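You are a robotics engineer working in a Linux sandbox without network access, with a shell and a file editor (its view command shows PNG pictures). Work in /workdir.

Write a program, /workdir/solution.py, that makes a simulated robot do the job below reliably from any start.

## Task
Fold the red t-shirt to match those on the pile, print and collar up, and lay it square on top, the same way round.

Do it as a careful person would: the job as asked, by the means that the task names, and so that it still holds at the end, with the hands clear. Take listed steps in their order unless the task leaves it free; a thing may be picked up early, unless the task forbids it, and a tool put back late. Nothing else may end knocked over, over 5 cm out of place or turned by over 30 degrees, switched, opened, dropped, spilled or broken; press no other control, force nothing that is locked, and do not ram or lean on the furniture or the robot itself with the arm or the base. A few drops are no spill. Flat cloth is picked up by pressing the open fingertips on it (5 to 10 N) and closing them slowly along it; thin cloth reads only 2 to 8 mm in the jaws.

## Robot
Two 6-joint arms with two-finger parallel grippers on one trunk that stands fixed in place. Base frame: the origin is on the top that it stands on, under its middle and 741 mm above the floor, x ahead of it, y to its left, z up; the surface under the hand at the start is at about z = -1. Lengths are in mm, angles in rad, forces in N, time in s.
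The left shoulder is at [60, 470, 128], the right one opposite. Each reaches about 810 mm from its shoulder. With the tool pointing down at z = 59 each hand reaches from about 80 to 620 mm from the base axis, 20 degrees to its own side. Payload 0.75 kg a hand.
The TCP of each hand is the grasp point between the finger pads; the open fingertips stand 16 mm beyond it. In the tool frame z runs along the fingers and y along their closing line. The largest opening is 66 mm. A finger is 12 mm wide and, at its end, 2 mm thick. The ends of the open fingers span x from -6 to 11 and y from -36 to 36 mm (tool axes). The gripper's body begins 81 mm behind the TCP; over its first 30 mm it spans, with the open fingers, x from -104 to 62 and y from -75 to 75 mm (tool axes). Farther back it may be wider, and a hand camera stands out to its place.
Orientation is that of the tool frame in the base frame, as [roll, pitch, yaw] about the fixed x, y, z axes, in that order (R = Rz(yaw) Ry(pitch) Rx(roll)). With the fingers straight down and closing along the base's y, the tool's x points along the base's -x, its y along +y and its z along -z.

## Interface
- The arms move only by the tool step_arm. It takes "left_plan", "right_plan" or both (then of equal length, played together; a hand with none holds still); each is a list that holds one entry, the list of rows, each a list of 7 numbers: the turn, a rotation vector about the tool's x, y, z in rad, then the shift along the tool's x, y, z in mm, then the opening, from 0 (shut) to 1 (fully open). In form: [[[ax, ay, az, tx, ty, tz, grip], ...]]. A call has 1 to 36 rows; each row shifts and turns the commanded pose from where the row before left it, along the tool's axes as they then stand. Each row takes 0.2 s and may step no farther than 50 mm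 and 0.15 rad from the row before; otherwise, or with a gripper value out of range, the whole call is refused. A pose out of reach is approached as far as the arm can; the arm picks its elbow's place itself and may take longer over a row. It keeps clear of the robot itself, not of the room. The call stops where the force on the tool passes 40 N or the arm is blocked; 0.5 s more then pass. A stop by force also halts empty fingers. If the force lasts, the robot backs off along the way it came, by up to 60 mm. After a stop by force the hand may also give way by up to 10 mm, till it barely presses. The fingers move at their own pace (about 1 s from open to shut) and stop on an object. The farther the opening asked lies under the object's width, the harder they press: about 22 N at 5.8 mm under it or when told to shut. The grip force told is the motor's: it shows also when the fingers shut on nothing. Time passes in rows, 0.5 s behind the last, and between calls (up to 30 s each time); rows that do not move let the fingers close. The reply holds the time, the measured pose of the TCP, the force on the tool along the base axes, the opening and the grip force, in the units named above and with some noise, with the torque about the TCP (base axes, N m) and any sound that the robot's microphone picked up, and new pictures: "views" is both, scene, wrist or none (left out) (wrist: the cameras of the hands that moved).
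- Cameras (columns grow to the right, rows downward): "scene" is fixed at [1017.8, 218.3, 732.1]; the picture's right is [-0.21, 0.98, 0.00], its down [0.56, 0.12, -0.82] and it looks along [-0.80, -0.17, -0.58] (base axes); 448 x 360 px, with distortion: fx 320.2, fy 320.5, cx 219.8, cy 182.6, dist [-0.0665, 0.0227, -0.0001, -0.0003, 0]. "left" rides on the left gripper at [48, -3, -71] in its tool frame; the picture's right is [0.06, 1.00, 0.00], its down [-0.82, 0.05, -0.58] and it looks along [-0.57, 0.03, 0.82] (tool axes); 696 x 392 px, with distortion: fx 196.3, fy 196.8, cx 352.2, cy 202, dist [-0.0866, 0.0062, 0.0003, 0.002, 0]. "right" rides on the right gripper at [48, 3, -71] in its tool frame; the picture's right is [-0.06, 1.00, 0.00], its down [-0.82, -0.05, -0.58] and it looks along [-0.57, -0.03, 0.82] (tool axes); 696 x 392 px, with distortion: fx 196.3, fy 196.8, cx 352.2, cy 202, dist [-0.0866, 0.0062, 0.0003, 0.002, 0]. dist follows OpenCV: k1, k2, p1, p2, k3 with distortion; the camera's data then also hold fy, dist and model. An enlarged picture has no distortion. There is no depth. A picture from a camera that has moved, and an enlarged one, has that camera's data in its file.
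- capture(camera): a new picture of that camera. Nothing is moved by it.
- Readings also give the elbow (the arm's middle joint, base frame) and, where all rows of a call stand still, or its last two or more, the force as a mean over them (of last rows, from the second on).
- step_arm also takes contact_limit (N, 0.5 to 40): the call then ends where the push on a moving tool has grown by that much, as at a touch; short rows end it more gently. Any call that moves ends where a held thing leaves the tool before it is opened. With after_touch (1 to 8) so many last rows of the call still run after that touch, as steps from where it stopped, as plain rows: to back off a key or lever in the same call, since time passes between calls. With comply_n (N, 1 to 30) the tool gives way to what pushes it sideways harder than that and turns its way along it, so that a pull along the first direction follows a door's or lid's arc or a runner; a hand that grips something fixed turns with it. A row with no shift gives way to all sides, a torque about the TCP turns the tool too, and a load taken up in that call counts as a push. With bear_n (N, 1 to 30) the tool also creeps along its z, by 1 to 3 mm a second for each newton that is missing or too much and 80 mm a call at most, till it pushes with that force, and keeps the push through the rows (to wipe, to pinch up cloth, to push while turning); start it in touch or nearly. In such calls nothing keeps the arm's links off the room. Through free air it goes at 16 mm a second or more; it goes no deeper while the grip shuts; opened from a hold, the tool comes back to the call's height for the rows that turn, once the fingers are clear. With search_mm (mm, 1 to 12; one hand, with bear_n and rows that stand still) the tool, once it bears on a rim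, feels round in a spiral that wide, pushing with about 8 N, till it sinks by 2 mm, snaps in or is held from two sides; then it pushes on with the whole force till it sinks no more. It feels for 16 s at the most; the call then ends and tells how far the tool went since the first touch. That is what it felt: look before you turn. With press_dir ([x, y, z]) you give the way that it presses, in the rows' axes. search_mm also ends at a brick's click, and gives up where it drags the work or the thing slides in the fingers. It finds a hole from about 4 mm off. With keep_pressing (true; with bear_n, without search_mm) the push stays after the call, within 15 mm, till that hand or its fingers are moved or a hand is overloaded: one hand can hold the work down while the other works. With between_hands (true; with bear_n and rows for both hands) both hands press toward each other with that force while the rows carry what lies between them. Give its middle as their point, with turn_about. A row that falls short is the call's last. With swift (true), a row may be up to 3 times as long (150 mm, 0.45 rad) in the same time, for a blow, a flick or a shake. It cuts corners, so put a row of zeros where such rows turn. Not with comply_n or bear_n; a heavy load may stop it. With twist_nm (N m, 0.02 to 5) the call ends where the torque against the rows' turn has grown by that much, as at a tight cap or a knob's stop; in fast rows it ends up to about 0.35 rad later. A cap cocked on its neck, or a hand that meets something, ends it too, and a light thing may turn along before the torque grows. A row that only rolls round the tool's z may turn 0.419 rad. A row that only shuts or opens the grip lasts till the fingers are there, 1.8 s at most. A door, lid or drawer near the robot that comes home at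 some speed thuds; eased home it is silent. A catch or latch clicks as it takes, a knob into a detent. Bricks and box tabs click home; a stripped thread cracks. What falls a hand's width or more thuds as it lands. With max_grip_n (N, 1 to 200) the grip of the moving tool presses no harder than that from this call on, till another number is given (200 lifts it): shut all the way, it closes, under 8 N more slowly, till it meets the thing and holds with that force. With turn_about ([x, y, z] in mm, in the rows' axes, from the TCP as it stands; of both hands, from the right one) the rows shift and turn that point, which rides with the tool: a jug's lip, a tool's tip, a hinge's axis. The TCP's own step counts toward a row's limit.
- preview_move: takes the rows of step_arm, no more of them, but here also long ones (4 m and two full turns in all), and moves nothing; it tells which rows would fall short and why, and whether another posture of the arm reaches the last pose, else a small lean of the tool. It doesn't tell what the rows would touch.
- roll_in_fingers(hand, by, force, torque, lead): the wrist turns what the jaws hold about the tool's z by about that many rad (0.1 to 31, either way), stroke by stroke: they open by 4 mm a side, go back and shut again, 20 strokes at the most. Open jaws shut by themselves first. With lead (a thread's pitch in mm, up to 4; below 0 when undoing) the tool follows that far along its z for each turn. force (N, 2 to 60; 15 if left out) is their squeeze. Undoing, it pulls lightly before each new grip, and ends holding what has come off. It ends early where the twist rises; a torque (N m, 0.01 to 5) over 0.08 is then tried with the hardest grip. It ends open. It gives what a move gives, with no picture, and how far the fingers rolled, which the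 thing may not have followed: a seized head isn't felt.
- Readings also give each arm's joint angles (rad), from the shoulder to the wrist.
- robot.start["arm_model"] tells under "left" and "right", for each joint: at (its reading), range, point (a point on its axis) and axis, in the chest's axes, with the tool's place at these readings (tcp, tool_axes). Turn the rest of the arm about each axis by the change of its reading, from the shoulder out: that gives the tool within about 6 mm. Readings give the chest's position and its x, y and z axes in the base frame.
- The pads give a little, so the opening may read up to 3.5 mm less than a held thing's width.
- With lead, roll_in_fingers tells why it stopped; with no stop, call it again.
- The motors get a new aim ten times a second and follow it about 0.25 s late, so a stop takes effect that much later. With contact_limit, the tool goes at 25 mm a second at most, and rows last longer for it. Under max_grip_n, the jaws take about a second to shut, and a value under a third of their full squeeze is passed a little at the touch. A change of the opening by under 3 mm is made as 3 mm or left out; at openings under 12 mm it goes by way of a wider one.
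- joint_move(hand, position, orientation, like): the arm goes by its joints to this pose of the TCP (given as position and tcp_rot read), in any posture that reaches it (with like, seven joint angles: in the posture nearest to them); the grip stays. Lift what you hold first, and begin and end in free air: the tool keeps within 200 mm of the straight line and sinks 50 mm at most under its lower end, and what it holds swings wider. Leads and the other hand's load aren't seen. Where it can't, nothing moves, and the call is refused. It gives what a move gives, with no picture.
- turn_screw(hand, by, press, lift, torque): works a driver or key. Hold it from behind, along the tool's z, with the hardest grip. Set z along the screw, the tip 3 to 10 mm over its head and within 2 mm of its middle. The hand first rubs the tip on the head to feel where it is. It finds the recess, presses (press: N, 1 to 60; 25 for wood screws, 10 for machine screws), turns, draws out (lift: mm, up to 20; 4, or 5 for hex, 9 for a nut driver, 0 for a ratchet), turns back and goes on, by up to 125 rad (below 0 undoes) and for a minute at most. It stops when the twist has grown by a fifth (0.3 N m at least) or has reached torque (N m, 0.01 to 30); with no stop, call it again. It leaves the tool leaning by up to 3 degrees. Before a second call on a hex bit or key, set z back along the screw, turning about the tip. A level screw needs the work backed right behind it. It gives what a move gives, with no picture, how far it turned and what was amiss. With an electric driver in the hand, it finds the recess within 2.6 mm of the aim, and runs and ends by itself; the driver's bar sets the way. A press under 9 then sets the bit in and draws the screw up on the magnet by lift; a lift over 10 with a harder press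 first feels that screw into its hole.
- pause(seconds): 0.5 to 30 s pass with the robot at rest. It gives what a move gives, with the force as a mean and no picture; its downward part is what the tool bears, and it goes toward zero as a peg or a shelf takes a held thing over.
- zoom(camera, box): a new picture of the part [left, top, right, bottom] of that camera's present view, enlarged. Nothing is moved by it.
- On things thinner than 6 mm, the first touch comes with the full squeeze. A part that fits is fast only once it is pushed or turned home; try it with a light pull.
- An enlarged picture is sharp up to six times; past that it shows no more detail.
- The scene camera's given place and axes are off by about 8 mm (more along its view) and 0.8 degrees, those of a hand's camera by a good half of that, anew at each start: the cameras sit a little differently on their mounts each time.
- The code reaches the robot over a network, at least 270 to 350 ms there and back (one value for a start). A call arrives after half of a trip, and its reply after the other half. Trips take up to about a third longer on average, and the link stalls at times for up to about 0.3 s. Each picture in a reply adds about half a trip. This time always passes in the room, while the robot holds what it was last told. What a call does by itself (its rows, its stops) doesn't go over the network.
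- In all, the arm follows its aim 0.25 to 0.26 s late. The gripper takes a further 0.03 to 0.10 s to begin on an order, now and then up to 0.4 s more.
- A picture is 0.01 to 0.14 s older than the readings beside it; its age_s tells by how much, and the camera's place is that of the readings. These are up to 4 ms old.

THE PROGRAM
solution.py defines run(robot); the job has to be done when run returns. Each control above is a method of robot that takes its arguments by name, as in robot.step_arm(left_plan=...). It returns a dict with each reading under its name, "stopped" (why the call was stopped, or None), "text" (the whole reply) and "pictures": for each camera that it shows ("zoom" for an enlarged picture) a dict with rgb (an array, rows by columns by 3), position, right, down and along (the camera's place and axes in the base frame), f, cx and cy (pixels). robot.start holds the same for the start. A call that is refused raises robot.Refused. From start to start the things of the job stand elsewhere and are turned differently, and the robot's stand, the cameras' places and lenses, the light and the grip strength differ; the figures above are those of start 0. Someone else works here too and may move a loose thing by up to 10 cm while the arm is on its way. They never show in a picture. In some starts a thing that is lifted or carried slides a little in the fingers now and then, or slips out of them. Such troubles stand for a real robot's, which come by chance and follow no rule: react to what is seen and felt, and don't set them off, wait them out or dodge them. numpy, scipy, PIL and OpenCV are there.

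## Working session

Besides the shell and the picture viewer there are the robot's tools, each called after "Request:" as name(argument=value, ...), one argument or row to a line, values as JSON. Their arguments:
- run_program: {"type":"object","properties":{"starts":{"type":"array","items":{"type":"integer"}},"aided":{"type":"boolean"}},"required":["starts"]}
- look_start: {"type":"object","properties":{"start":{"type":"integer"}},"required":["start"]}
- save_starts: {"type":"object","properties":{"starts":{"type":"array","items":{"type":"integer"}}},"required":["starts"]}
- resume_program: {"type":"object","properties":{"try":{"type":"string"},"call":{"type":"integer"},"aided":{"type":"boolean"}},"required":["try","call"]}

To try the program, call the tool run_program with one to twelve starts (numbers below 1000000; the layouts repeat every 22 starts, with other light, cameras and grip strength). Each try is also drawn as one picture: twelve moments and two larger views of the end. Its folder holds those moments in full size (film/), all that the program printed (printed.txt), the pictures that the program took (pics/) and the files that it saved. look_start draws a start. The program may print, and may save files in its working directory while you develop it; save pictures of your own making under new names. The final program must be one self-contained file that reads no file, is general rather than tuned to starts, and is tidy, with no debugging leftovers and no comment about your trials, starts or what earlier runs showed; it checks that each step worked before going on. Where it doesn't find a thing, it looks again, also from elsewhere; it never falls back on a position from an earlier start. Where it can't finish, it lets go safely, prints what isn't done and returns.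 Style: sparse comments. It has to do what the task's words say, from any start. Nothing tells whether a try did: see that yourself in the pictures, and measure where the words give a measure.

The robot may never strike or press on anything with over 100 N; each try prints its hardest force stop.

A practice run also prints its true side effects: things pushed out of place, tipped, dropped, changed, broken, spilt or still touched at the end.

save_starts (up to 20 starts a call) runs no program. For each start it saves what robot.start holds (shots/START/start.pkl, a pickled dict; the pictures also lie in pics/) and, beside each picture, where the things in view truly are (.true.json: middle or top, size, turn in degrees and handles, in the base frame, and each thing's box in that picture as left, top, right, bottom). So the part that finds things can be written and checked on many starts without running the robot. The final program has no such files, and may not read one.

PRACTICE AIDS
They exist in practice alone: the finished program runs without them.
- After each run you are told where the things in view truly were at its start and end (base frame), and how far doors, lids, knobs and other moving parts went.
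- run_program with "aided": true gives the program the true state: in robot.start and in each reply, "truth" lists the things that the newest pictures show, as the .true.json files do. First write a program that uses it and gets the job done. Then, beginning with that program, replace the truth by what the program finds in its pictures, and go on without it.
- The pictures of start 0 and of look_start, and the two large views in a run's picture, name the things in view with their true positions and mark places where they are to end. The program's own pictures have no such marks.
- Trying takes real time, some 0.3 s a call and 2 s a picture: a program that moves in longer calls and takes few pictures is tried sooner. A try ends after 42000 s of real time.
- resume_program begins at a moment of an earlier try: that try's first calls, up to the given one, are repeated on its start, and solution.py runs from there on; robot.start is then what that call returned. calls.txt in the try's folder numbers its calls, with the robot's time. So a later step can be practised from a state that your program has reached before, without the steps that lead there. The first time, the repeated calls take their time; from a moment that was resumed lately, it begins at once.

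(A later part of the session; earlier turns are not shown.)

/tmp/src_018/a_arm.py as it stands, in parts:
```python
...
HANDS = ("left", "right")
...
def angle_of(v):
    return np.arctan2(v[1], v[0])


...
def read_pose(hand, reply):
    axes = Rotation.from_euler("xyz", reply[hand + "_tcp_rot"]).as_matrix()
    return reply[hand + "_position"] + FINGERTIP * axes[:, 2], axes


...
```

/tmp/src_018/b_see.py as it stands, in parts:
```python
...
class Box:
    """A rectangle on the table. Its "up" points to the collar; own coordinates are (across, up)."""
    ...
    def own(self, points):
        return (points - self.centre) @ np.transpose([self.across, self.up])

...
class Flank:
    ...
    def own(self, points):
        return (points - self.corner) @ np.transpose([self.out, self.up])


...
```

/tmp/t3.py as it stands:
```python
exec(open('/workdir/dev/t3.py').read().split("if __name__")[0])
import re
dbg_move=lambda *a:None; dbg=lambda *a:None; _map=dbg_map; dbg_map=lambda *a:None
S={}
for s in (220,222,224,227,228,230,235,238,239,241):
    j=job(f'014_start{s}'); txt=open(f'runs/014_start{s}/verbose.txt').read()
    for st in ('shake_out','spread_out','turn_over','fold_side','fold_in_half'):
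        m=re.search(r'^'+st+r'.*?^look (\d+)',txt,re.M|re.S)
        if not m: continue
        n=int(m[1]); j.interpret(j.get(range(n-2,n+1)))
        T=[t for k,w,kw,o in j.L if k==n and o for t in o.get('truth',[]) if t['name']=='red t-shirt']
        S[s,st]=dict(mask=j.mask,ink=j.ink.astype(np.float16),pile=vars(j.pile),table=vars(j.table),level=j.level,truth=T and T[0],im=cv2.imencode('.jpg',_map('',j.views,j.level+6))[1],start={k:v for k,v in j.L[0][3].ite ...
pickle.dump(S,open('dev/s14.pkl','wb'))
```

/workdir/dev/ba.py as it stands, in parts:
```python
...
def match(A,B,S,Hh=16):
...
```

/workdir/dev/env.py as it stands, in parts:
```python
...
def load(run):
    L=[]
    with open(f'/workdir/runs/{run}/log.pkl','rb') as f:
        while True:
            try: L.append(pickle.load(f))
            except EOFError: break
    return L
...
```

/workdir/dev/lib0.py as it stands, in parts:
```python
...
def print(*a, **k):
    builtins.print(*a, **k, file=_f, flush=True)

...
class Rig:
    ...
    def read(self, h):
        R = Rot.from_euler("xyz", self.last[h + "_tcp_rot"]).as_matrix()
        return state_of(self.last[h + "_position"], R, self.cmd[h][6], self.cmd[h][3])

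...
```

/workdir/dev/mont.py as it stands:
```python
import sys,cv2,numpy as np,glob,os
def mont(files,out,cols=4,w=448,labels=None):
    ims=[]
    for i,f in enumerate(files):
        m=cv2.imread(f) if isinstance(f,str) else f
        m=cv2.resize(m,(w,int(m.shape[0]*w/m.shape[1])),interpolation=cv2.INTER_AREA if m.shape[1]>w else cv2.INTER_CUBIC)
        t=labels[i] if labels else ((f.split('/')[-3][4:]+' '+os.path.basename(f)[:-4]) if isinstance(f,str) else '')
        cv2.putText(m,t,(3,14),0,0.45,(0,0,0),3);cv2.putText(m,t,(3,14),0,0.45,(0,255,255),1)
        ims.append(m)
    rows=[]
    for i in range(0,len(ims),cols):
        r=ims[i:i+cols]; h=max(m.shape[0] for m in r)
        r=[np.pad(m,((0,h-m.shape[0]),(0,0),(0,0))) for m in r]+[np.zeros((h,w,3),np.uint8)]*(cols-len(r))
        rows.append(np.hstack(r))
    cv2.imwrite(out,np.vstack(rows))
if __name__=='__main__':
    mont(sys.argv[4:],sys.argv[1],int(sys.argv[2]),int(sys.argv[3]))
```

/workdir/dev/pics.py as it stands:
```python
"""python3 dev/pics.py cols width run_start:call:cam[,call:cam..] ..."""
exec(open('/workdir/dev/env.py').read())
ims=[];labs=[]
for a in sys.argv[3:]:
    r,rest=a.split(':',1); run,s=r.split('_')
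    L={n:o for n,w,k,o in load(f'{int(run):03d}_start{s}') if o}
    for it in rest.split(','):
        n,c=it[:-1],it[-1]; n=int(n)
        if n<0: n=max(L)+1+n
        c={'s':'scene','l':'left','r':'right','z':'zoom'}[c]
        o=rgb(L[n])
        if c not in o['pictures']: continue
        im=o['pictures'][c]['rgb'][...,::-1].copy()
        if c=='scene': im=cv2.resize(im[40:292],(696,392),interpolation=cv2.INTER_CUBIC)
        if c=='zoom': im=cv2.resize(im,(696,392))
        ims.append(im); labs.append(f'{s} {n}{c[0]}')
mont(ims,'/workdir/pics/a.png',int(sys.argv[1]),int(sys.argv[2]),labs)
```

```bash
cd /workdir && cat src/b_see.py; cat dev/ed.py; cat dev/t3.py
```

```text
# ---------------------------------------------------------------- pictures

CELL = 2.5
CORNER = np.array([-150.0, -780.0])
GRID = CORNER + CELL * np.stack(np.indices((360, 625)), axis=-1)
FINGER = np.array([[x * (10.5 + 0.25 * back), y * (4 + 0.5 * back), -back] for x in (1, -1) for y in (0, 1) for back in (-1, 55)])


def disc(radius):
    size = 2 * int(round(radius / CELL)) + 1
    return cv2.getStructuringElement(cv2.MORPH_ELLIPSE, (size, size))


def morph(mask, operation, radius):
    return cv2.morphologyEx(mask.astype(np.uint8), operation, disc(radius)) > 0


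def area(mask):
    return mask.sum() * CELL ** 2


def sample(image, points):
    """Values of a map of the table at points."""
    cells = np.moveaxis((np.atleast_2d(points) - CORNER) / CELL, -1, 0)
    return ndimage.map_coordinates(np.asarray(image, np.float32), cells, order=1, mode="nearest")


def depth_in(mask):
    """Distance to the mask's border: above zero inside, below zero outside."""
    inner, outer = (cv2.distanceTransform(m.astype(np.uint8), cv2.DIST_L2, 5) for m in (mask, ~mask))
    return CELL * np.where(mask, inner - 0.5, 0.5 - outer).clip(-999, 999)


def blobs(mask, least_area):
    labels, count = ndimage.label(mask)
    areas = np.bincount(labels.ravel(), minlength=count + 1)[1:] * CELL ** 2
    return [labels == i + 1 for i in np.argsort(-areas) if areas[i] > least_area]


def outline(mask):
    contours = cv2.findContours(mask.astype(np.uint8), cv2.RETR_EXTERNAL, cv2.CHAIN_APPROX_NONE)[0]
    return CORNER + CELL * max(contours, key=len)[:, 0, ::-1]


class View:
    """One picture, sorted into kinds of pixels, with the camera's place."""

    def __init__(self, camera, reply):
        self.data = data = reply["pictures"][camera]
        self.camera = camera
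        self.given = np.array(data["position"], float), np.stack([data[k] for k in ("right", "down", "along")], axis=1)
        self.position, self.axes = self.given

        # How the camera's pose depends on the 30 errors: joints and camera mount of each hand, scene camera.
        self.effect = np.zeros((6, 30))
        if camera in HANDS:
            first = 12 * HANDS.index(camera)
            self.effect[:, first:first + 6] = joint_effect(camera, joint_readings(camera, reply), self.position)
            self.effect[:, first + 6:first + 12] = np.kron(np.eye(2), read_pose(camera, reply)[1])
        else:
            self.effect[:, 24:] = np.eye(6)

        rgb = np.asarray(data["rgb"], np.float32)
        red, green, blue = cv2.split(np.log(cv2.GaussianBlur(rgb, (0, 0), 0.8) + 8))
        redness = red - green - 0.6 * (green - blue)
        self.grey = np.log(rgb.mean(axis=2) + 5)
        self.yellow = green - blue
        self.cloth = self.ink = dyed = morph((redness > 0.33) & (red > np.log(42)), cv2.MORPH_OPEN, CELL)
        if dyed.any():
            pale = ~dyed & (green > np.median(green[dyed]) + 0.35) & (green - blue < np.median((green - blue)[dyed]) + 0.04)
            between, patches = morph(dyed, cv2.MORPH_CLOSE, 14 * CELL), ndimage.label(pale)[0]
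            enclosed = np.bincount(patches.ravel(), between.ravel()) > 0.3 * np.bincount(patches.ravel())
            self.ink = pale & (between | enclosed[patches])
            self.cloth = ndimage.binary_fill_holes(morph(dyed | self.ink, cv2.MORPH_CLOSE, CELL))
        warm = cv2.GaussianBlur(red - blue, (0, 0), 1.3) > 0.25
        self.wood = morph(warm & (abs(redness - 0.03) < 0.15) & (red > np.log(55)), cv2.MORPH_CLOSE, CELL) & ~self.cloth
        dark = morph((red < np.log(85)) & (red - blue < 0.22), cv2.MORPH_OPEN, CELL)
        dark |= morph((red < np.log(62)) & ~dyed, cv2.MORPH_OPEN, 3 * CELL)
        hidden = ndimage.binary_fill_holes(morph(dark, cv2.MORPH_DILATE, 3 * CELL)).astype(np.uint8)
        for side in (1, -1) if camera in HANDS else ():
            point, axes = read_pose(camera, reply)
            finger = point + (FINGER + [0, reply[camera + "_gripper_width"] / 2, 0]) * [1, side, 1] @ axes.T
            cv2.fillConvexPoly(hidden, cv2.convexHull(np.transpose(self.pixels(finger)).astype(np.int32)), 1)
        self.clear = hidden == 0

    def correct(self, errors):
        change = self.effect @ errors
        self.position = self.given[0] + change[:3]
        self.axes = Rotation.from_rotvec(change[3:]).as_matrix() @ self.given[1]
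        return self

    def pixels(self, points):
        local = (points - self.position) @ self.axes
        x, y = (local[..., i] / np.maximum(local[..., 2], 1e-3) for i in (0, 1))
        k1, k2, p1, p2, k3 = self.data["dist"]
        r2 = np.minimum(x * x + y * y, 9)
        scale = 1 + r2 * (k1 + r2 * (k2 + r2 * k3))
        u = self.data["cx"] + self.data["f"] * (x * scale + 2 * p1 * x * y + p2 * (r2 + 2 * x * x))
        v = self.data["cy"] + self.data["fy"] * (y * scale + 2 * p2 * x * y + p1 * (r2 + 2 * y * y))
        return [np.where(r2 < 9, w, -99).astype(np.float32) for w in (u, v)]

    def from_above(self, height, *layers):
        """Layers of the picture as maps of a level plane, and last how steeply each cell is seen."""
        points = np.dstack([GRID, np.full(GRID.shape[:2], height)])
        u, v = self.pixels(points)
        steep = (self.position[2] - height) / np.linalg.norm(points - self.position, axis=2)
        return [cv2.remap(layer.astype(np.float32), u, v, cv2.INTER_LINEAR) for layer in layers] + [steep]


# ---------------------------------------------------------------- calibration on the table's grain

def grain(view, height):
    grey, wood, steep = view.from_above(height, view.grey, morph(view.wood, cv2.MORPH_ERODE, 2 * CELL))
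    seen = morph((wood > 0.99) & (steep > 0.5), cv2.MORPH_ERODE, 8).astype(np.float32)
    fine, coarse = (cv2.GaussianBlur(grey * seen, (0, 0), s) / (cv2.GaussianBlur(seen, (0, 0), s) + 1e-6)
                    for s in (0.8, 5))
    return np.clip(fine - coarse, -0.12, 0.12) * seen, seen


def match_grain(one, other, search, half=16):
    """Yields a place in one map, the same place in the other, and a weight matrix for their difference."""
    shared = cv2.blur(one[1] * other[1], (2 * half, 2 * half))[half:-half:20, half:-half:20]
    padded = np.pad(other[0], search)
    for i, j in 20 * np.argwhere(shared > 0.8):
        size = 2 * (half + search)
        score = cv2.matchTemplate(padded[i:i + size, j:j + size], one[0][i:i + 2 * half, j:j + 2 * half],
                                  cv2.TM_CCORR_NORMED)
        a, b = np.unravel_index(score.argmax(), score.shape)
        if not 0.5 < score[a, b] < 0.999 or min(a, b) < 1 or max(a, b) >= 2 * search:
            continue
        s = score[a - 1:a + 2, b - 1:b + 2].astype(float)
        mixed = (s[0, 2] + s[2, 0] - s[0, 0] - s[2, 2]) / 4
        curve = np.array([[2 * s[1, 1] - s[0, 1] - s[2, 1], mixed], [mixed, 2 * s[1, 1] - s[1, 0] - s[1, 2]]])
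        if np.linalg.eigvalsh(curve)[0] > 2e-3:
            fine = np.linalg.solve(curve, [(s[2, 1] - s[0, 1]) / 2, (s[1, 2] - s[1, 0]) / 2]).clip(-1, 1)
            place = GRID[i + half, j + half]
            yield place, place + CELL * (fine + [a, b] - search), np.linalg.cholesky(curve / (1.05 - s[1, 1])).T


def ground_points(views, index, rays, height):
    """Where rays meet the table, and how that changes with the 30 errors and the table's height."""
    origin = np.array([v.position for v in views])[index]
    way = np.einsum("nij,nj->ni", np.array([v.axes for v in views])[index], rays)
    way *= ((height - origin[:, 2]) / way[:, 2])[:, None]
    shift = np.dstack([np.tile(np.eye(2), (len(way), 1, 1)), -way[:, :2] / way[:, 2:]])
    turn = shift @ np.stack([np.cross(e, way) for e in np.eye(3)], axis=-1)
    slope = np.dstack([shift, turn]) @ np.array([v.effect for v in views])[index]
    return (origin + way)[:, :2], np.dstack([slope, -shift[:, :, 2]])


def calibrate(views):
    """The errors of joints and cameras, and the table's height, with which all views of the grain agree."""
    spread = np.array(([0.02] * 3 + [0.035] * 3 + [3.5] * 3 + [0.006] * 3) * 2 + [8] * 3 + [0.012] * 3 + [4.0])
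    expected = np.r_[np.zeros(30), -4.0]
    x = expected.copy()
    for search, tolerances in ((22, (30, 20, 10, 10, 5, 5, 3, 3, 2)), (9, (4, 3, 2, 1, 1)), (4, (1, 1, 0.7, 0.7))):
        maps = [grain(v, x[30]) for v in views]
        found = [(a, b, (np.r_[p, x[30]] - views[a].position) @ views[a].axes,
                  (np.r_[q, x[30]] - views[b].position) @ views[b].axes, weight)
                 for a, b in itertools.combinations(range(len(views)), 2)
                 for p, q, weight in match_grain(maps[a], maps[b], search)]
        if len(found) < 100:
            break
        a, b, rays_a, rays_b, weights = (np.array(column) for column in zip(*found))
        for tolerance in tolerances:
            (p, dp), (q, dq) = ground_points(views, a, rays_a, x[30]), ground_points(views, b, rays_b, x[30])
            miss = np.einsum("nij,nj->ni", weights, p - q)
            trust = 0.15 / np.sqrt(1 + (miss ** 2).sum(axis=1) / tolerance ** 2)
            slope = (weights @ (dp - dq) * trust[:, None, None]).reshape(-1, 31)
            x -= np.linalg.solve(slope.T @ slope + np.diag(spread ** -2),
                                 slope.T @ (miss * trust[:, None]).ravel() + (x - expected) / spread ** 2)
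            for v in views:
                v.correct(x[:30])
        dbg("calibration", len(found), np.percentile(np.linalg.norm(p - q, axis=1), [25, 50, 75]).round(1), x[30].round(1))  #D
    return x[:30], x[30]


# ---------------------------------------------------------------- what lies on the table

def cloth_map(views, height):
    """Cells of a level plane that no view shows to be free of cloth, and how much print each shows."""
    red, bare, white, seen = (np.zeros(GRID.shape[:2], np.float32) for _ in range(4))
    for v in views:
        inside, ink, clear, steep = v.from_above(height, v.cloth, v.ink, v.clear)
        weight = (clear > 0.99) * np.clip((steep - 0.35) / 0.3, 0, 1)
        red += weight * (inside > 0.5)
        bare += weight * (inside <= 0.5)
        white += weight * ink
        seen += weight
    cloth = morph((red > 0.2) & (bare < 0.7) & (bare < 0.5 * red), cv2.MORPH_OPEN, CELL)
    cloth = ndimage.binary_fill_holes(morph(cloth, cv2.MORPH_CLOSE, 2 * CELL))
    return cloth, white / (seen + 1e-6)


def is_missing(view, mask, height):
    """Whether a hand's camera shows bare table well inside the rim of a mask."""
    wood, steep = view.from_above(height, view.wood & view.clear)
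    bare, depth = blobs((wood > 0.9) & (steep > 0.5), 8000), depth_in(mask)
    return view.camera in HANDS and any(area(patch & (depth > 16)) > 600 for patch in bare)


class Box:
    """A rectangle on the table. Its "up" points to the collar; own coordinates are (across, up)."""

    def __init__(self, centre, angle, width=0.0, length=0.0):
        self.centre, self.angle, self.width, self.length = np.array(centre, float), angle, width, length
        self.up, self.across = heading(angle), heading(angle - np.pi / 2)

    def place(self, own):
        return self.centre + np.asarray(own) @ [self.across, self.up]

    def own(self, points):
        return (points - self.centre) @ np.transpose([self.across, self.up])

    def carried_to(self, pose):
        box = Box(pose.centre, pose.angle, self.width, self.length)
        box.height, box.mask, box.print = self.height, box.distance(GRID) < 0, box.place(self.own(self.print))
        return box

    def distance(self, points):
        beyond = abs(self.own(points)) - [self.width / 2, self.length / 2]
        return np.linalg.norm(np.maximum(beyond, 0), axis=-1) + np.minimum(beyond.max(axis=-1), 0)


def find_table(views, height):
    """The rectangle that holds the most of the table's colour and the least of any other."""
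    votes, weights = np.zeros((2, *GRID.shape[:2]), np.float32)
    middle = Box([280, 0], 0, 700, 300).distance(GRID) < 0
    for hand in HANDS:
        maps = [v.from_above(height, v.yellow, v.clear & ~v.cloth) for v in views if v.camera == hand]
        maps = [(yellow, (clear > 0.99) * (steep > 0.45) * steep ** 2) for yellow, clear, steep in maps]
        usual = np.median(np.concatenate([yellow[middle & (weight > 0)] for yellow, weight in maps]))
        for yellow, weight in maps:
            votes += weight * np.clip(0.17 - abs(yellow - usual), -0.05, 0.05)
            weights += weight
    votes = (votes / (weights + 0.1) - 0.002).ravel()
    fits = []
    for angle in np.radians(np.arange(-30, 31)):
        frame = Box([0, 0], angle)
        across, ahead = (frame.own(GRID).reshape(-1, 2) // 5).astype(int).T
        front, right, left = (np.cumsum(np.bincount(index[part], votes[part])) for index, part in (
            (ahead, (ahead > 35) & (abs(across) < 100)), (across, (ahead > 35) & (ahead < 90) & (across > 0)),
            (-across, (ahead > 35) & (ahead < 90) & (across < 0))))
        low, high = 5 * np.array([-left.argmax(), -10]), 5 * np.array([right.argmax() + 1, front.argmax() + 1])
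        fits.append(Box(frame.place((low + high) / 2), angle, *(high - low)))
    return max(fits, key=lambda box: votes[((box.distance(GRID) < 0) & (GRID[..., 0] > 175)).ravel()].sum())


def is_walled(views, table, height):
    """Whether the dark skirting of a wall, rather than the floor, shows past the table's far edge."""
    inner, outer = (table.place(np.linspace([-400, table.length / 2 + d], [400, table.length / 2 + d], 41)) for d in (-25, 18))
    darker = []
    for v in views:
        grey, wood, _ = v.from_above(height, v.grey, v.wood)
        darker += list((sample(grey, outer) < sample(grey, inner) - 0.2)[(sample(wood, inner) > 0.9) & (sample(grey, outer) > 1)])
    return sum(darker) >= len(darker) / 2


def fit_box(mask, rough_angle):
    """The rectangle whose sides run along most of a mask's outline."""
    edge = outline(mask)
    best = None
    for angle in rough_angle + np.radians(np.arange(-40, 41)):
        frame = Box(edge.mean(axis=0), angle)
        own = frame.own(edge)
        bounds = np.percentile(own, [10, 90], axis=0).ravel()
        values = own[:, [0, 1, 0, 1]]
        for _ in range(2):
            nearest = abs(values - bounds).argmin(axis=1)
            bounds = np.array([np.median(values[nearest == k, k]) if (nearest == k).any() else bounds[k] for k in range(4)])
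        cost = np.log1p((abs(values - bounds).min(axis=1) / 6) ** 2).mean()
        if best is None or cost < best[0]:
            best = cost, Box(frame.place((bounds[:2] + bounds[2:]) / 2), angle, *(bounds[2:] - bounds[:2] + CELL))
    return best[1]


def print_height(views, region, table):
    """The height at which the views agree best on the print inside a region."""
    def agreement(height):
        points = np.c_[GRID[region], np.full(region.sum(), height)][None, :30000]
        ink, seen = np.array([cv2.remap(np.dstack([v.ink, v.clear]).astype(np.float32), *v.pixels(points), cv2.INTER_LINEAR)[0]
                              for v in views if v.ink.any()]).transpose(2, 0, 1)
        return np.triu(ink @ ink.T, 1).sum() / (np.triu(ink @ seen.T + seen @ ink.T, 1).sum() + 1)
    return max(table + np.arange(4, 100, 2), key=agreement) if any(v.ink.any() for v in views) else table


def print_frame(ink, region, rough_angle):
    """The middle of the print, turned so that the rows of its letters run across."""
    points, weights = GRID[region & (ink > 0.2)], ink[region & (ink > 0.2)]

    def sharpness(angle):
        up = points @ heading(angle)
        rows = np.bincount((up - up.min() + 12).astype(int), weights, 400)
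        return (ndimage.gaussian_filter1d(rows, 3, order=1) ** 2).sum()

    frame = Box(np.average(points, axis=0, weights=weights), max(rough_angle + np.radians(np.arange(-25, 26)), key=sharpness))
    low, high = np.percentile(frame.own(points)[:, 0], [3, 97])
    return Box(frame.place([(low + high) / 2, 0]), frame.angle)


def folded_top(views, blob, table, height=None, angle=None):
    """The top face of what lies folded in a blob, with its height and print, or None if it shows no print."""
    near = morph(blob, cv2.MORPH_DILATE, 15)
    height = height or print_height(views, depth_in(blob) > 0.3 * depth_in(blob).max(), table)
    ink = (cloth_map(views, height)[1] > 0.4) & near
    faces = blobs(cloth_map(views, height - 6)[0] & near, 15000)
    if area(ink) < 3000 or not faces:
        return None
    middle = GRID[ink].mean(axis=0)
    box = fit_box(faces[0], angle_of(GRID[faces[0]].mean(axis=0) - middle) if angle is None else angle)
    box.height, box.mask, box.print = height, faces[0], middle
    return box


def tips(mask):
    """Corners that stick out of a mask, as (point, outward direction, share of a disc there that is cloth)."""
    edge = outline(mask)
    kernel = disc(45).astype(np.float32)
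    share = sample(cv2.filter2D(mask.astype(np.float32), -1, kernel / kernel.sum()), edge)
    inside = GRID[mask]
    found = []
    for i in np.argsort(share):
        if share[i] < 0.42 and all(np.linalg.norm(edge[i] - t[0]) > 70 for t in found):
            near = inside[np.linalg.norm(inside - edge[i], axis=1) < 45]
            found.append((edge[i], unit(edge[i] - near.mean(axis=0)), share[i]))
    return found


class Flank:
    """One side of a spread shirt. Own coordinates run from its hem corner: (outward, toward the collar)."""

    def __init__(self, corner, angle, handed):
        self.corner, self.angle, self.handed = np.array(corner, float), angle, handed
        self.up, self.out = heading(angle), heading(angle + handed * np.pi / 2)

    def way(self, own):
        return np.asarray(own) @ [self.out, self.up]

    def place(self, own):
        return self.corner + self.way(own)

    def own(self, points):
        return (points - self.corner) @ np.transpose([self.out, self.up])


def fit_flank(mask, rough):
    """Fits the hem and the side seam near a hem corner, and measures the shirt from there."""
    depth = depth_in(mask)
    edges = np.r_[np.linspace([0, 15], [0, 110], 16), np.linspace([-20, 0], [-190, 0], 16)]

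    def moved(x):
        return Flank(rough.corner + x[:2], rough.angle + x[2] / 150, rough.handed)

    best = minimize(lambda x: np.log1p((sample(depth, moved(x).place(edges)) / 5) ** 2).mean(), np.zeros(3),
                    method="Nelder-Mead", options={"initial_simplex": 12 * np.eye(4, 3), "xatol": 0.3, "fatol": 0.01})
    flank = moved(best.x)
    out, up = flank.own(GRID[mask]).T
    flank.width = -np.median([out[abs(up - rung) < 5].min(initial=0) for rung in range(25, 100, 15)])
    flank.length = up[abs(out + 140) < 60].max(initial=0)
    misfit = np.percentile(abs(sample(depth, flank.place(edges))).reshape(2, -1), 80, axis=1).max()
    hem = abs(sample(depth, flank.place(np.linspace([-20, 0], [25 - flank.width, 0], 20)))).max()
    sleeve = area((out > 22) & (up > 120)) > 700
    flank.straight = misfit < 9 and hem < 20
    flank.whole = flank.straight and sleeve and flank.length > BODY_LENGTH - 85
    flank.doubt = misfit + abs(flank.width - BODY_WIDTH) / 5 + 8 * (not sleeve) + 20 * (np.percentile(up, 1) < -15)
    return flank


def flanks(mask):
    """Sides of a mask that may be a straight hem and seam, the likeliest first."""
    found = [fit_flank(mask, Flank(point, angle_of(outward) - handed * 0.75 * np.pi, handed))
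             for (point, outward, _), handed in itertools.product(tips(mask), (1, -1))]
    return sorted((f for f in found if f.straight and 185 < f.width < 375 and f.length > max(220, 490 - f.width)),
                  key=lambda f: f.doubt)


def flank_of(mask, box, handed):
    """One side of a shirt that fills a box. Where its hem corner is untidy, the box's side stands in for it."""
    out, up = Flank(box.centre, box.angle, handed).own(GRID[mask]).T
    hem = np.percentile(up, 1)
    rough = Flank(box.place([-handed * np.percentile(out[up < hem + 130], 99), hem]), box.angle, handed)
    rough.whole = False
    flank = fit_flank(mask, rough)
    return flank if flank.straight and abs(flank.angle - box.angle) < 0.25 else rough


def edge_near(mask, point):
    edge = ndimage.gaussian_filter1d(outline(mask), 4, axis=0, mode="wrap")
    return edge[np.linalg.norm(edge - point, axis=1).argmin()]
def sub(path, old, new):
    s=open(path).read(); assert s.count(old)==1,(path,old,s.count(old)); open(path,'w').write(s.replace(old,new))
def block(path, first, upto, new):
    s=open(path).read(); a=s.index(first); b=s.index(upto,a+1) if upto else len(s); open(path,'w').write(s[:a]+new+s[b:])
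A,B,C,D=['/workdir/src/'+n for n in('a_arm.py','b_see.py','c_work.py','d_job.py')]
exec(open('/workdir/dev/env.py').read()); exec(open('/workdir/dev/fake.py').read())
def job(run_,ns=range(1,12)):
    L=load(run_); j=Job(Fake(L[0][3])); j.errors,j.level=[l[2] for l in L if l[1]=='calibration'][0][:2]; j.floor=j.level
    get=lambda ns:[View(c,o).correct(j.errors) for n,what,kw,o in L if n in ns and o for c in rgb(o)['pictures']]
    V=get(range(1,12)); j.table=find_table(V,j.level); j.interpret(V); j.get=get; j.L=L
    return j
if __name__=='__main__':
  dbg_move=lambda *a:None
  ims=[]
  for d in sorted(glob.glob('runs/008_*'))+sorted(glob.glob('runs/007_*')):
    j=job(d[5:]); print('==',d,[(t['centre'],t['yaw']+90) for t in j.L[11][3]['truth'] if 'fold' in t['name'] and t['centre'][2]>15]); t=time.time()
    j.feel_table(); p=j.tip_pairs()[0]
    print(j.shake_out(p) or ('draw',j.draw_in(p)), round(time.time()-t,1))
    if d[-2:] in('16','61') and '007' in d:
        j.interpret(j.get((23,24,25)))
        for f in flanks(j.mask): print(f.corner,f.angle,f.handed,f.misfit,f.width,f.length,j.turn_over(f))
    g=j.folding_place()
    ims.append(dbg_map('',j.views,j.level+6,[j.mask],[j.pile,j.table,g.place([[-70,0],[-70,465],[-345,430],[-435,330],[-345,290],[-345,0],[0,0]])],[t[0] for t in p.values()]))
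  mont(ims,'pics/a.png',4,500)
```

```bash
cd /workdir && for s in 661 663 664 667 671 672 678 680; do echo == $s; grep -A12 "^stack" runs/021_start$s/verbose.txt | grep -E "^stack|^plan" | cut -c1-260; grep -E "^TOP" runs/021_start$s/verbose.txt; done; grep -A16 "^stack" runs/021_start663/verbose.txt | cut -c1-220; cat dev/env.py; tail -5 runs/021_start663/calls.txt | cut -c1-200
```

```text
== 661
stack [250.22377745 -81.88040175] 4.927983353086746 200.73083775739178 237.27244392099118 -1.846628596267049 {'left': np.float64(102.5923558905111), 'right': np.float64(-99.35769283793546)} 148 31
plan 0.68 0 [] {'left': [168.99, -129.73, -0.99, -1.36, 0.24, -0.15, 0.76], 'right': [340.86, -92.09, -0.99, 1.79, -0.2, -0.04, 0.76]}
TOP [-1.  0.] 207 216 4.0 68.0 [-7. 50.] [ 5.  1. -6.  2.]
== 663
stack [213.5088657  -62.29996545] 4.999175563383174 213.83992666027567 254.10026755548859 -2.0708791906424953 {'left': np.float64(108.06469316799084), 'right': np.float64(-108.38152987526554)} 148 22
plan 0.48 0 [] {'left': [128.25, -109.29, -8.96, -1.28, 0.22, -0.04, 0.76], 'right': [310.92, -55.41, -8.96, 1.86, -0.19, -0.06, 0.76]}
TOP [  5. -20.] 216 206 -2.0 70.0 [12. 47.] [  3.  12.  15. -11.]
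== 664
stack [237.21081468 -58.42587788] 4.977205523999148 205.15899287114826 247.79289285760876 -1.9251422701773113 {'left': np.float64(101.56400963934509), 'right': np.float64(-100.27586776067959)} 148 26
plan 0.48 0 [] {'left': [158.04, -104.87, -5.71, -1.31, 0.22, -0.04, 0.76], 'right': [327.75, -58.85, -5.71, 1.84, -0.19, -0.05, 0.76]}
TOP [-3. -2.] 219 227 4.0 62.0 [10. 44.] [18.  4.  5. -1.]
== 667
stack [244.24669942 -49.33906668] 4.853318959235601 208.82925005605588 258.29934856455975 -1.781299575090527 {'left': np.float64(110.42882856918797), 'right': np.float64(-103.99220636710777)} 148 21
plan 0.28 0 [] {'left': [150.43, -81.69, -6.44, -1.43, 0.2, 0.03, 0.76], 'right': [336.98, -55.22, -6.44, 1.71, -0.2, -0.03, 0.76]}
TOP [ -2. -12.] 222 213 3.0 70.0 [-11.  42.] [ 15.  12.  10. -17.]
== 671
stack [255.04427171 -52.7740101 ] 5.019142998128323 217.47704927520186 238.4463945820758 -1.9229483760767114 {'left': np.float64(105.41497344090666), 'right': np.float64(-108.19972065034456)} 148 31
plan 0.48 0 [] {'left': [175.63, -108.11, -6.76, -1.26, 0.22, -0.03, 0.76], 'right': [354.49, -51.46, -6.76, 1.88, -0.19, -0.06, 0.76]}
TOP [3. 4.] 221 213 -2.0 68.0 [12. 43.] [ 5. 11. -3.  1.]
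== 672
stack [250.56643904 -60.58937024] 4.980040073341756 202.77142909835516 248.77398357234148 -1.9681021362106046 {'left': np.float64(100.93373870199702), 'right': np.float64(-98.87114982056193)} 148 26
plan 0.48 0 [] {'left': [172.01, -106.62, -7.99, -1.3, 0.22, -0.04, 0.76], 'right': [339.62, -60.65, -7.99, 1.84, -0.19, -0.05, 0.76]}
TOP [-1. -9.] 211 219 3.0 64.0 [ 9. 43.] [10.  4.  5. -3.]
== 678
stack [217.47785837 -56.13046059] 4.933794150345801 206.4557628014492 248.61206531650197 -1.616259136126847 {'left': np.float64(101.31762541618927), 'right': np.float64(-99.93840824971106)} 148 26
plan 0.28 0 [] {'left': [136.52, -98.64, -2.35, -1.35, 0.2, 0.04, 0.76], 'right': [307.5, -60.15, -2.35, 1.79, -0.2, -0.04, 0.76]}
TOP [ 1. -3.] 210 225 4.0 66.0 [ 4. 46.] [10.  7.  1.  1.]
== 680
stack [264.20283193 -52.55560637] 5.024790297894751 204.35970442659837 254.0229697203223 -2.04607394080741 {'left': np.float64(102.56857262349206), 'right': np.float64(-100.57375768044612)} 148 24
plan 0.48 0 [] {'left': [185.42, -100.06, -9.88, -1.26, 0.22, -0.03, 0.76], 'right': [353.99, -45.61, -9.88, 1.88, -0.19, -0.06, 0.76]}
TOP [ 6. -5.] 211 221 1.0 64.0 [ 9. 46.] [-3. 14.  3. -4.]
stack [213.5088657  -62.29996545] 4.999175563383174 213.83992666027567 254.10026755548859 -2.0708791906424953 {'left': np.float64(108.06469316799084), 'right': np.float64(-108.38152987526554)} 148 22
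plan 0.48 0 [] {'left': [128.25, -109.29, -8.96, -1.28, 0.22, -0.04, 0.76], 'right': [310.92, -55.41, -8.96, 1.86, -0.19, -0.06, 0.76]}
[74] pinch<take t=300.9 real=2697 rows=36 | l [ 128 -109  116] e[-2  1  0] F[ 0 12 -2] w51.4 | r [309 -75 157] e[ 2 -4 -5] F[-5 -7 -3] w53.5
[75] pinch<take t=302.6 real=2700 rows=4 | l [ 128 -109  116] e[-2  1  0] F[-1 12 -3] w51.4 | r [311 -55 116] e[ 1 -6 -4] F[-5 -7 -2] w50.5
[76] close_on<pinch t=304.8 real=2709 rows=4 | l [ 128 -109   10] e[-1 -2  4] F[-2 -1  2] w51.4 | r [311 -55  10] e[ 3 -4  0] F[1 1 2] w50.5
[77] close_on<pinch t=306.6 real=2767 rows=5 | l [ 129 -108  -16] e[-2 -4 15] F[-2  2 19] w50.7 | r [309 -53  -9] e[ 5 -5  4] F[-2 -3 10] w50.8
[78] close_on<pinch t=310.2 real=2916 rows=11 | l [ 143 -103   11] e[ -2   0 -10] F[ 0  4 -1] w3.9 | r [294 -57  18] e[  1  -8 -14] F[ 0  1 -1] w7.1
held {'left': array([85.65870612,  2.29712174]), 'right': array([-86.32806983,   2.82614819])}
[79] carry<stack t=316.9 real=3311 rows=28 | l [573 259 212] e[-2 -2 -5] F[-11   3  -5] w3.6 | r [536  91 212] e[  1  -3 -11] F[-6 -8 -2] w6.9
[80] carry<stack t=320.2 real=3450 rows=9 | l [435 289  92] e[  0  -3 -10] F[ 9 -3 -1] w3.6 | r [398 121  92] e[ 4 -2 -2] F[0 1 1] w6.9
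[81] carry<stack t=322.7 real=3563 rows=6 | l [414 293  51] e[-1 -5 -4] F[ 6 -3  3] w3.6 | r [377 125  51] e[  3  -4 -11] F[0 0 4] w7.3
[82] carry<stack t=324.3 real=3634 rows=1 | l [415 298  55] e[-3 -9 -8] F[ 4 -3  0] w3.6 | r [374 129  59] e[  5  -6 -10] F[-6 -9 -1] w6.9
[83] let_go<stack t=327.9 real=3726 rows=9 | l [431 332 193] e[  1  -1 -11] F[-1  0 -4] w29.7 | r [367  81 198] e[  0  -3 -16] F[-5 -7 -3] w29.8
[84] tour<look t=333.4 real=3731 rows=23 | l [420 280 280] e[  2   0 -10] F[ 0  0 -2] w64.7 | r [ 420 -280  280] e[  0   0 -10] F[ 1  1 -3] w65.9
[85] tour<look t=335.8 real=3734 rows=5 | l [210 280 290] e[ 2 -4  1] F[ 2 -4  2] w64.7 | r [ 210 -280  290] e[ 0  2 -3] F[2 3 3] w65.9
[86] tour<look t=340.2 real=3739 rows=16 | l [300 200 410] e[-2  1 -3] F[-2  2 -6] w64.7 | r [ 300 -200  410] e[-5  1 -5] F[-3 -3 -4] w65.9
[87] tour<look t=345.0 real=3743 rows=16 | l [379 114 200] e[-1  1  0] F[-6  6 -4] w64.7
import sys,glob,pickle
sys.path.insert(0,'/workdir/dev')
for f in sorted(glob.glob('/workdir/src/*.py')):
    exec(compile(open(f).read(),f,'exec'))
from mont import mont
def load(run):
    L=[]
    with open(f'/workdir/runs/{run}/log.pkl','rb') as f:
        while True:
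            try: L.append(pickle.load(f))
            except EOFError: break
    return L
def rgb(o):
    for p in o.get('pictures',{}).values():
        if 'jpg' in p: p['rgb']=cv2.imdecode(p.pop('jpg'),1)[...,::-1].copy()
    return o
113 436.2 s step_arm
114 438.1 s step_arm
115 439.9 s step_arm
116 445.7 s step_arm
117 446.8 s step_arm
```

```bash
cd /workdir && cat dev/q4.py | head -40; python3 - <<'E'
exec(open('/workdir/dev/env.py').read())
L=load('021_start663')
t=[x for x in L[-1][3].get('truth',[]) if x['name']=='red t-shirt']
print(t)
E
```

```text
"""neck and hem against the hands' line in the half fold and the stack"""
exec(open('/workdir/dev/env.py').read())
import re
I=lambda a:str(np.round(a).astype(int).tolist()).replace(' ','')
for s in sys.argv[2:]:
    r=f'{int(sys.argv[1]):03d}_start{s}'; L={n:o for n,w,k,o in load(r) if o}; txt=open(f'runs/{r}/verbose.txt').read(); out=[]; F=None
    for l in txt.splitlines():
        m=re.match(r'\[(\d+)\] (\S+)',l)
        if l.startswith(('fold_in_half','stack')): out.append('\n   '+l[:5])
        if not m: continue
        t=[t for t in L[int(m[1])].get('truth',[]) if t['name']=='red t-shirt']
        if m[2] in('carry<fold_in_half','carry<stack'):
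            P=np.array([list(map(float,x.split())) for x in re.findall(r'\| [lr] \[([^\]]+)\]',l)])+[list(map(float,x.split())) for x in re.findall(r' e\[([^\]]+)\]',l)]
            F=Box(P.mean(0)[:2],angle_of(P[0]-P[1])+np.pi/2); z=P.mean(0)[2]
        elif F is None or not m[2].startswith('tour'): continue
        if not t: continue
        t=t[0]; N=np.array(t['neck']); H=np.array(t['own_corners'])[:2].mean(0); u=np.sort(F.own(np.array(t['corners'])[:,:2])[:,1])
        out.append(f"z{z:.0f} n{I([F.own(N[:2])[1],N[2]])} h{F.own(H[:2])[1]:.0f}"+(f" {I(u)} top{t['top_z']:.0f}" if m[2][0]=='t' else '')+' |')
        if m[2][0]=='t': F=None
    print(s,*out)
print({k:v for k,v in t.items()} if isinstance(t,dict) else t)
[{'name': 'red t-shirt', 'centre': [468.0, 344.0, 33.0], 'corners': [[588.0, 289.0, 4.0], [475.0, 478.0, -1.0], [350.0, 446.0, 38.0], [381.0, 211.0, 58.0]], 'top_z': 78.0, 'own_corners': [[426.0, 270.0, 36.0], [511.0, 317.0, 22.0], [428.0, 454.0, 16.0], [496.0, 268.0, 50.0]], 'lies_open': 0.29, 'neck': [348.0, 310.0, 35.0]}]
```

```bash
cd /workdir && python3 dev/pics.py 3 560 21_663:79s,80s,81s,79l,80l,81l,79r,80r,81r
```

```text
(no output)
```

View /workdir/pics/a.png

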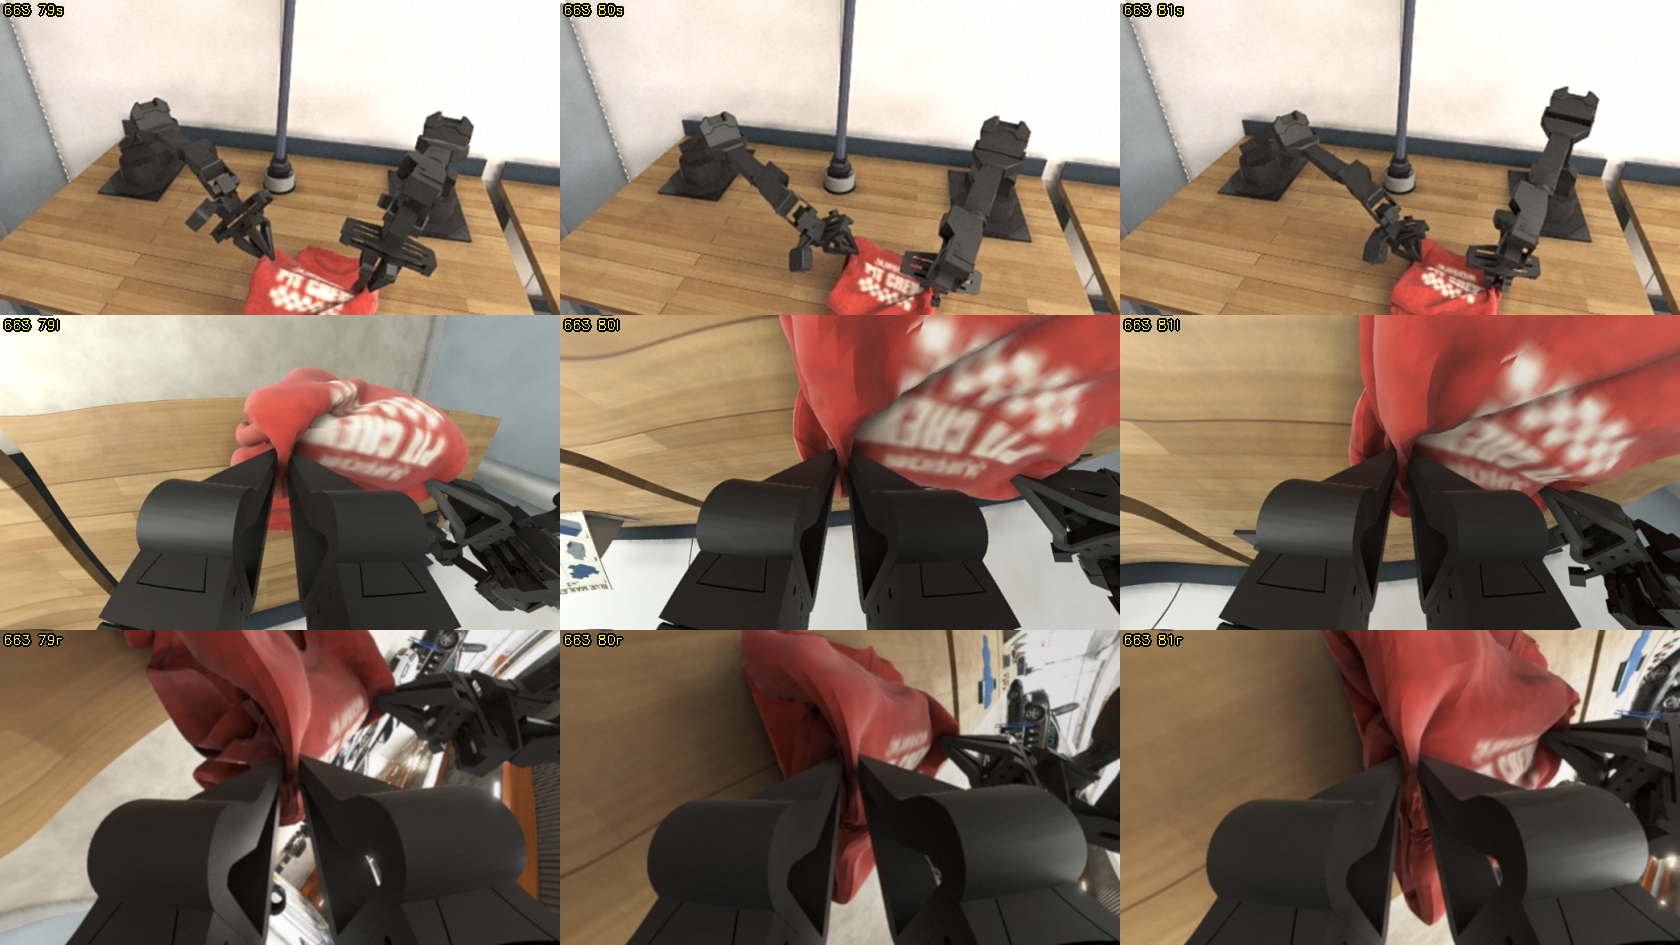

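```bash
cd /workdir && cat > dev/q10.py <<'E'
"""pitch of each hand and the neck's place while stacking"""
exec(open('/workdir/dev/env.py').read())
import re
I=lambda a:str(np.round(a).astype(int).tolist()).replace(' ','')
for r in sys.argv[1:]:
    r=r.replace('runs/',''); L={n:o for n,w,k,o in load(r) if o}; txt=open(f'runs/{r}/verbose.txt').read(); out=[]; F=None; on=False
    for l in txt.splitlines():
        m=re.match(r'\[(\d+)\] (\S+)',l)
        if l.startswith('stack'): on=True
        if l.startswith('TOP'): out.append('\n     '+l)
        if not m or not on: continue
        o=L[int(m[1])]; t=[t for t in o.get('truth',[]) if t['name']=='red t-shirt']
        if m[2]=='carry<stack':
            P=np.array([list(map(float,x.split())) for x in re.findall(r'\| [lr] \[([^\]]+)\]',l)])+[list(map(float,x.split())) for x in re.findall(r' e\[([^\]]+)\]',l)]
            F=Box(P.mean(0)[:2],angle_of(P[0]-P[1])+np.pi/2); z=P.mean(0)[2]
            pit=[round(float(np.arctan2(read_pose(h,o)[1][:2,2]@F.up,-read_pose(h,o)[1][2,2])),2) for h in HANDS]
        elif F is None or not m[2].startswith('tour'): continue
        if not t: continue
        t=t[0]; N=np.array(t['neck']); H=np.array(t['own_corners'])[:2].mean(0); u=np.sort(F.own(np.array(t['corners'])[:,:2])[:,1])
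        out.append((f"z{z:.0f} p{pit} " if m[2][0]=='c' else '')+f"n{I([F.own(N[:2])[1],N[2]])} h{F.own(H[:2])[1]:.0f}"+(f" {I(u)} top{t['top_z']:.0f}" if m[2][0]=='t' else '')+' |')
        if m[2][0]=='t': F=None
    if out: print(r,*out)
E
python3 dev/q10.py runs/021_* runs/017_*
```

```text
021_start661 z210 p[-0.01, -0.42] n[55,147] h21 | z94 p[0.51, 0.4] n[68,70] h31 | z50 p[0.21, 0.14] n[70,41] h30 | z56 p[0.21, 0.12] n[73,42] h30 | n[72,41] h31 [-138,-136,69,93] top79 | 
     TOP [-1.  0.] 207 216 4.0 68.0 [-7. 50.] [ 5.  1. -6.  2.]
021_start663 z204 p[-0.21, -0.55] n[49,105] h56 | z86 p[0.51, 0.41] n[47,35] h-2 | z44 p[0.2, 0.15] n[28,34] h-19 | z48 p[0.2, 0.14] n[26,35] h-21 | n[26,34] h-21 [-148,-144,16,90] top81 | 
     TOP [  5. -20.] 216 206 -2.0 70.0 [12. 47.] [  3.  12.  15. -11.]
021_start664 z208 p[-0.03, -0.62] n[62,134] h25 | z87 p[0.48, 0.38] n[68,44] h37 | z48 p[0.17, 0.08] n[61,39] h37 | z49 p[0.17, 0.08] n[61,39] h37 | n[64,38] h39 [-146,-127,73,74] top81 | 
     TOP [-3. -2.] 219 227 4.0 62.0 [10. 44.] [18.  4.  5. -1.]
021_start667 z206 p[-0.0, -0.52] n[59,117] h29 | z88 p[0.51, 0.45] n[26,39] h-38 | z50 p[0.22, 0.13] n[7,39] h-58 | z50 p[0.22, 0.12] n[7,39] h-58 | n[8,39] h-57 [-163,-159,37,55] top81 | 
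     TOP [ -2. -12.] 222 213 3.0 70.0 [-11.  42.] [ 15.  12.  10. -17.]
021_start671 z214 p[0.0, -0.58] n[58,146] h30 | z94 p[0.51, 0.38] n[68,57] h44 | z50 p[0.21, 0.12] n[71,36] h43 | z50 p[0.2, 0.12] n[70,36] h43 | n[70,36] h44 [-145,-121,76,79] top81 | 
     TOP [3. 4.] 221 213 -2.0 68.0 [12. 43.] [ 5. 11. -3.  1.]
021_start672 z202 p[0.01, -0.47] n[60,126] h33 | z84 p[0.53, 0.43] n[70,42] h46 | z44 p[0.22, 0.15] n[52,35] h40 | z47 p[0.22, 0.14] n[54,35] h41 | n[53,35] h41 [-143,-141,69,82] top85 | 
     TOP [-1. -9.] 211 219 3.0 64.0 [ 9. 43.] [10.  4.  5. -3.]
021_start678 z211 p[0.01, -0.71] n[52,133] h22 | z94 p[0.51, 0.26] n[72,53] h37 | z52 p[0.21, 0.08] n[52,41] h34 | z55 p[0.21, 0.07] n[54,42] h35 | n[54,42] h35 [-145,-136,73,81] top78 | 
     TOP [ 1. -3.] 210 225 4.0 66.0 [ 4. 46.] [10.  7.  1.  1.]
021_start680 z206 p[0.01, -0.27] n[78,131] h37 | z86 p[0.53, 0.51] n[78,40] h46 | z44 p[0.22, 0.19] n[65,33] h45 | z46 p[0.22, 0.18] n[63,33] h43 | n[63,33] h44 [-132,-130,85,93] top83 | 
     TOP [ 6. -5.] 211 221 1.0 64.0 [ 9. 46.] [-3. 14.  3. -4.]
017_start552 z200 p[0.04, -0.44] n[76,150] h48 | z90 p[0.56, 0.42] n[84,74] h60 | z49 p[0.05, -0.15] n[74,38] h55 | z56 p[0.03, -0.08] n[72,38] h54 | n[73,38] h54 [-134,-133,80,83] top78 | 
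     TOP [3. 5.] 214 205 1.0 72.0 [ 7. 44.] [  2.   9. -14.   5.]
017_start555 z226 p[-0.01, -0.42] n[51,170] h20 | z94 p[0.49, 0.44] n[65,73] h30 | z55 p[-0.02, -0.05] n[55,41] h23 | z56 p[-0.02, -0.06] n[54,41] h23 | n[58,41] h23 [-161,-149,46,75] top86 | 
     TOP [ 2. -6.] 209 204 3.0 70.0 [ 6. 45.] [ 1.  5. -4. -6.]
017_start558 z233 p[0.02, -0.25] n[65,191] h27 | z90 p[0.53, 0.53] n[71,82] h31 | z52 p[0.02, -0.01] n[51,37] h24 | z52 p[0.02, -0.03] n[51,37] h24 | n[52,37] h25 [-166,-149,61,78] top76 | 
     TOP [ 3. -0.] 215 226 7.0 68.0 [ 4. 37.] [ 7. 11.  5.  8.]
017_start559 z222 p[-0.1, -0.01] n[-70,157] h-57 | z96 p[-0.69, -0.52] n[-73,46] h19 | z54 p[-0.19, -0.01] n[-55,41] h33 | z56 p[-0.15, -0.03] n[-53,41] h35 | n[-61,41] h35 [-84,-8,120,150] top86 | 
     TOP [ 20. -20.] 234 217 6.0 64.0 [48. 36.] [  2.  39.  26. -20.]
017_start563 z226 p[-0.08, 0.01] n[-80,193] h-26 | z98 p[-0.62, -0.47] n[-85,101] h-31 | z58 p[-0.16, 0.02] n[-78,41] h-25 | z58 p[-0.13, 0.02] n[-78,41] h-26 | n[-81,41] h-25 [-75,-66,148,161] top85 | 
     TOP [ 3. -2.] 214 230 0.0 66.0 [ 5. 12.] [-1.  4.  2. -1.]
017_start564 z227 p[-0.04, -0.07] n[46,185] h19 | z90 p[0.47, 0.58] n[55,77] h23 | z50 p[-0.03, 0.02] n[46,48] h16 | z52 p[-0.05, 0.04] n[44,48] h16 | n[47,48] h16 [-171,-143,59,73] top77 | 
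     TOP [ 4. -1.] 215 219 6.0 70.0 [-1. 39.] [ 2. 13. -0. 11.]
017_start565 z207 p[0.02, -0.36] n[69,154] h39 | z86 p[0.53, 0.49] n[79,66] h52 | z44 p[0.03, -0.05] n[77,35] h45 | z51 p[0.02, -0.05] n[77,35] h45 | n[79,34] h45 [-144,-134,83,84] top74 | 
     TOP [ 8. -2.] 218 205 6.0 70.0 [17. 33.] [ 1. 15. -3. -3.]
017_start566 z226 p[0.02, -0.32] n[64,177] h21 | z92 p[0.54, 0.48] n[66,76] h29 | z52 p[0.04, -0.11] n[63,41] h25 | z54 p[0.01, -0.07] n[60,41] h22 | n[65,43] h24 [-168,-145,66,77] top73 | 
     TOP [-1. -4.] 207 222 4.0 66.0 [-7. 43.] [6. 4. 3. 2.]
017_start567 z214 p[0.01, -0.27] n[69,162] h34 | z90 p[0.53, 0.51] n[81,72] h36 | z48 p[0.02, -0.06] n[71,35] h33 | z48 p[0.01, -0.04] n[69,38] h34 | n[71,38] h35 [-144,-134,74,79] top86 | 
     TOP [ 1. -1.] 222 217 2.0 68.0 [24. 37.] [ 8. 11. -2.  1.]
017_start569 z213 p[0.03, -0.56] n[70,155] h34 | z96 p[0.54, 0.34] n[82,77] h47 | z52 p[0.03, -0.09] n[76,38] h41 | z58 p[0.03, -0.1] n[77,38] h41 | n[78,38] h42 [-143,-133,80,93] top80 | 
     TOP [0. 4.] 212 205 -1.0 64.0 [15. 47.] [  5.   5. -12.   4.]
017_start571 z206 p[0.01, -0.61] n[62,156] h45 | z92 p[0.53, 0.37] n[74,84] h60 | z54 p[0.02, -0.11] n[70,41] h51 | z54 p[0.01, -0.09] n[71,41] h50 | n[74,41] h51 [-140,-136,62,67] top83 | 
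     TOP [-3.  0.] 217 198 4.0 74.0 [ 8. 34.] [12.  2. -9. -9.]
```

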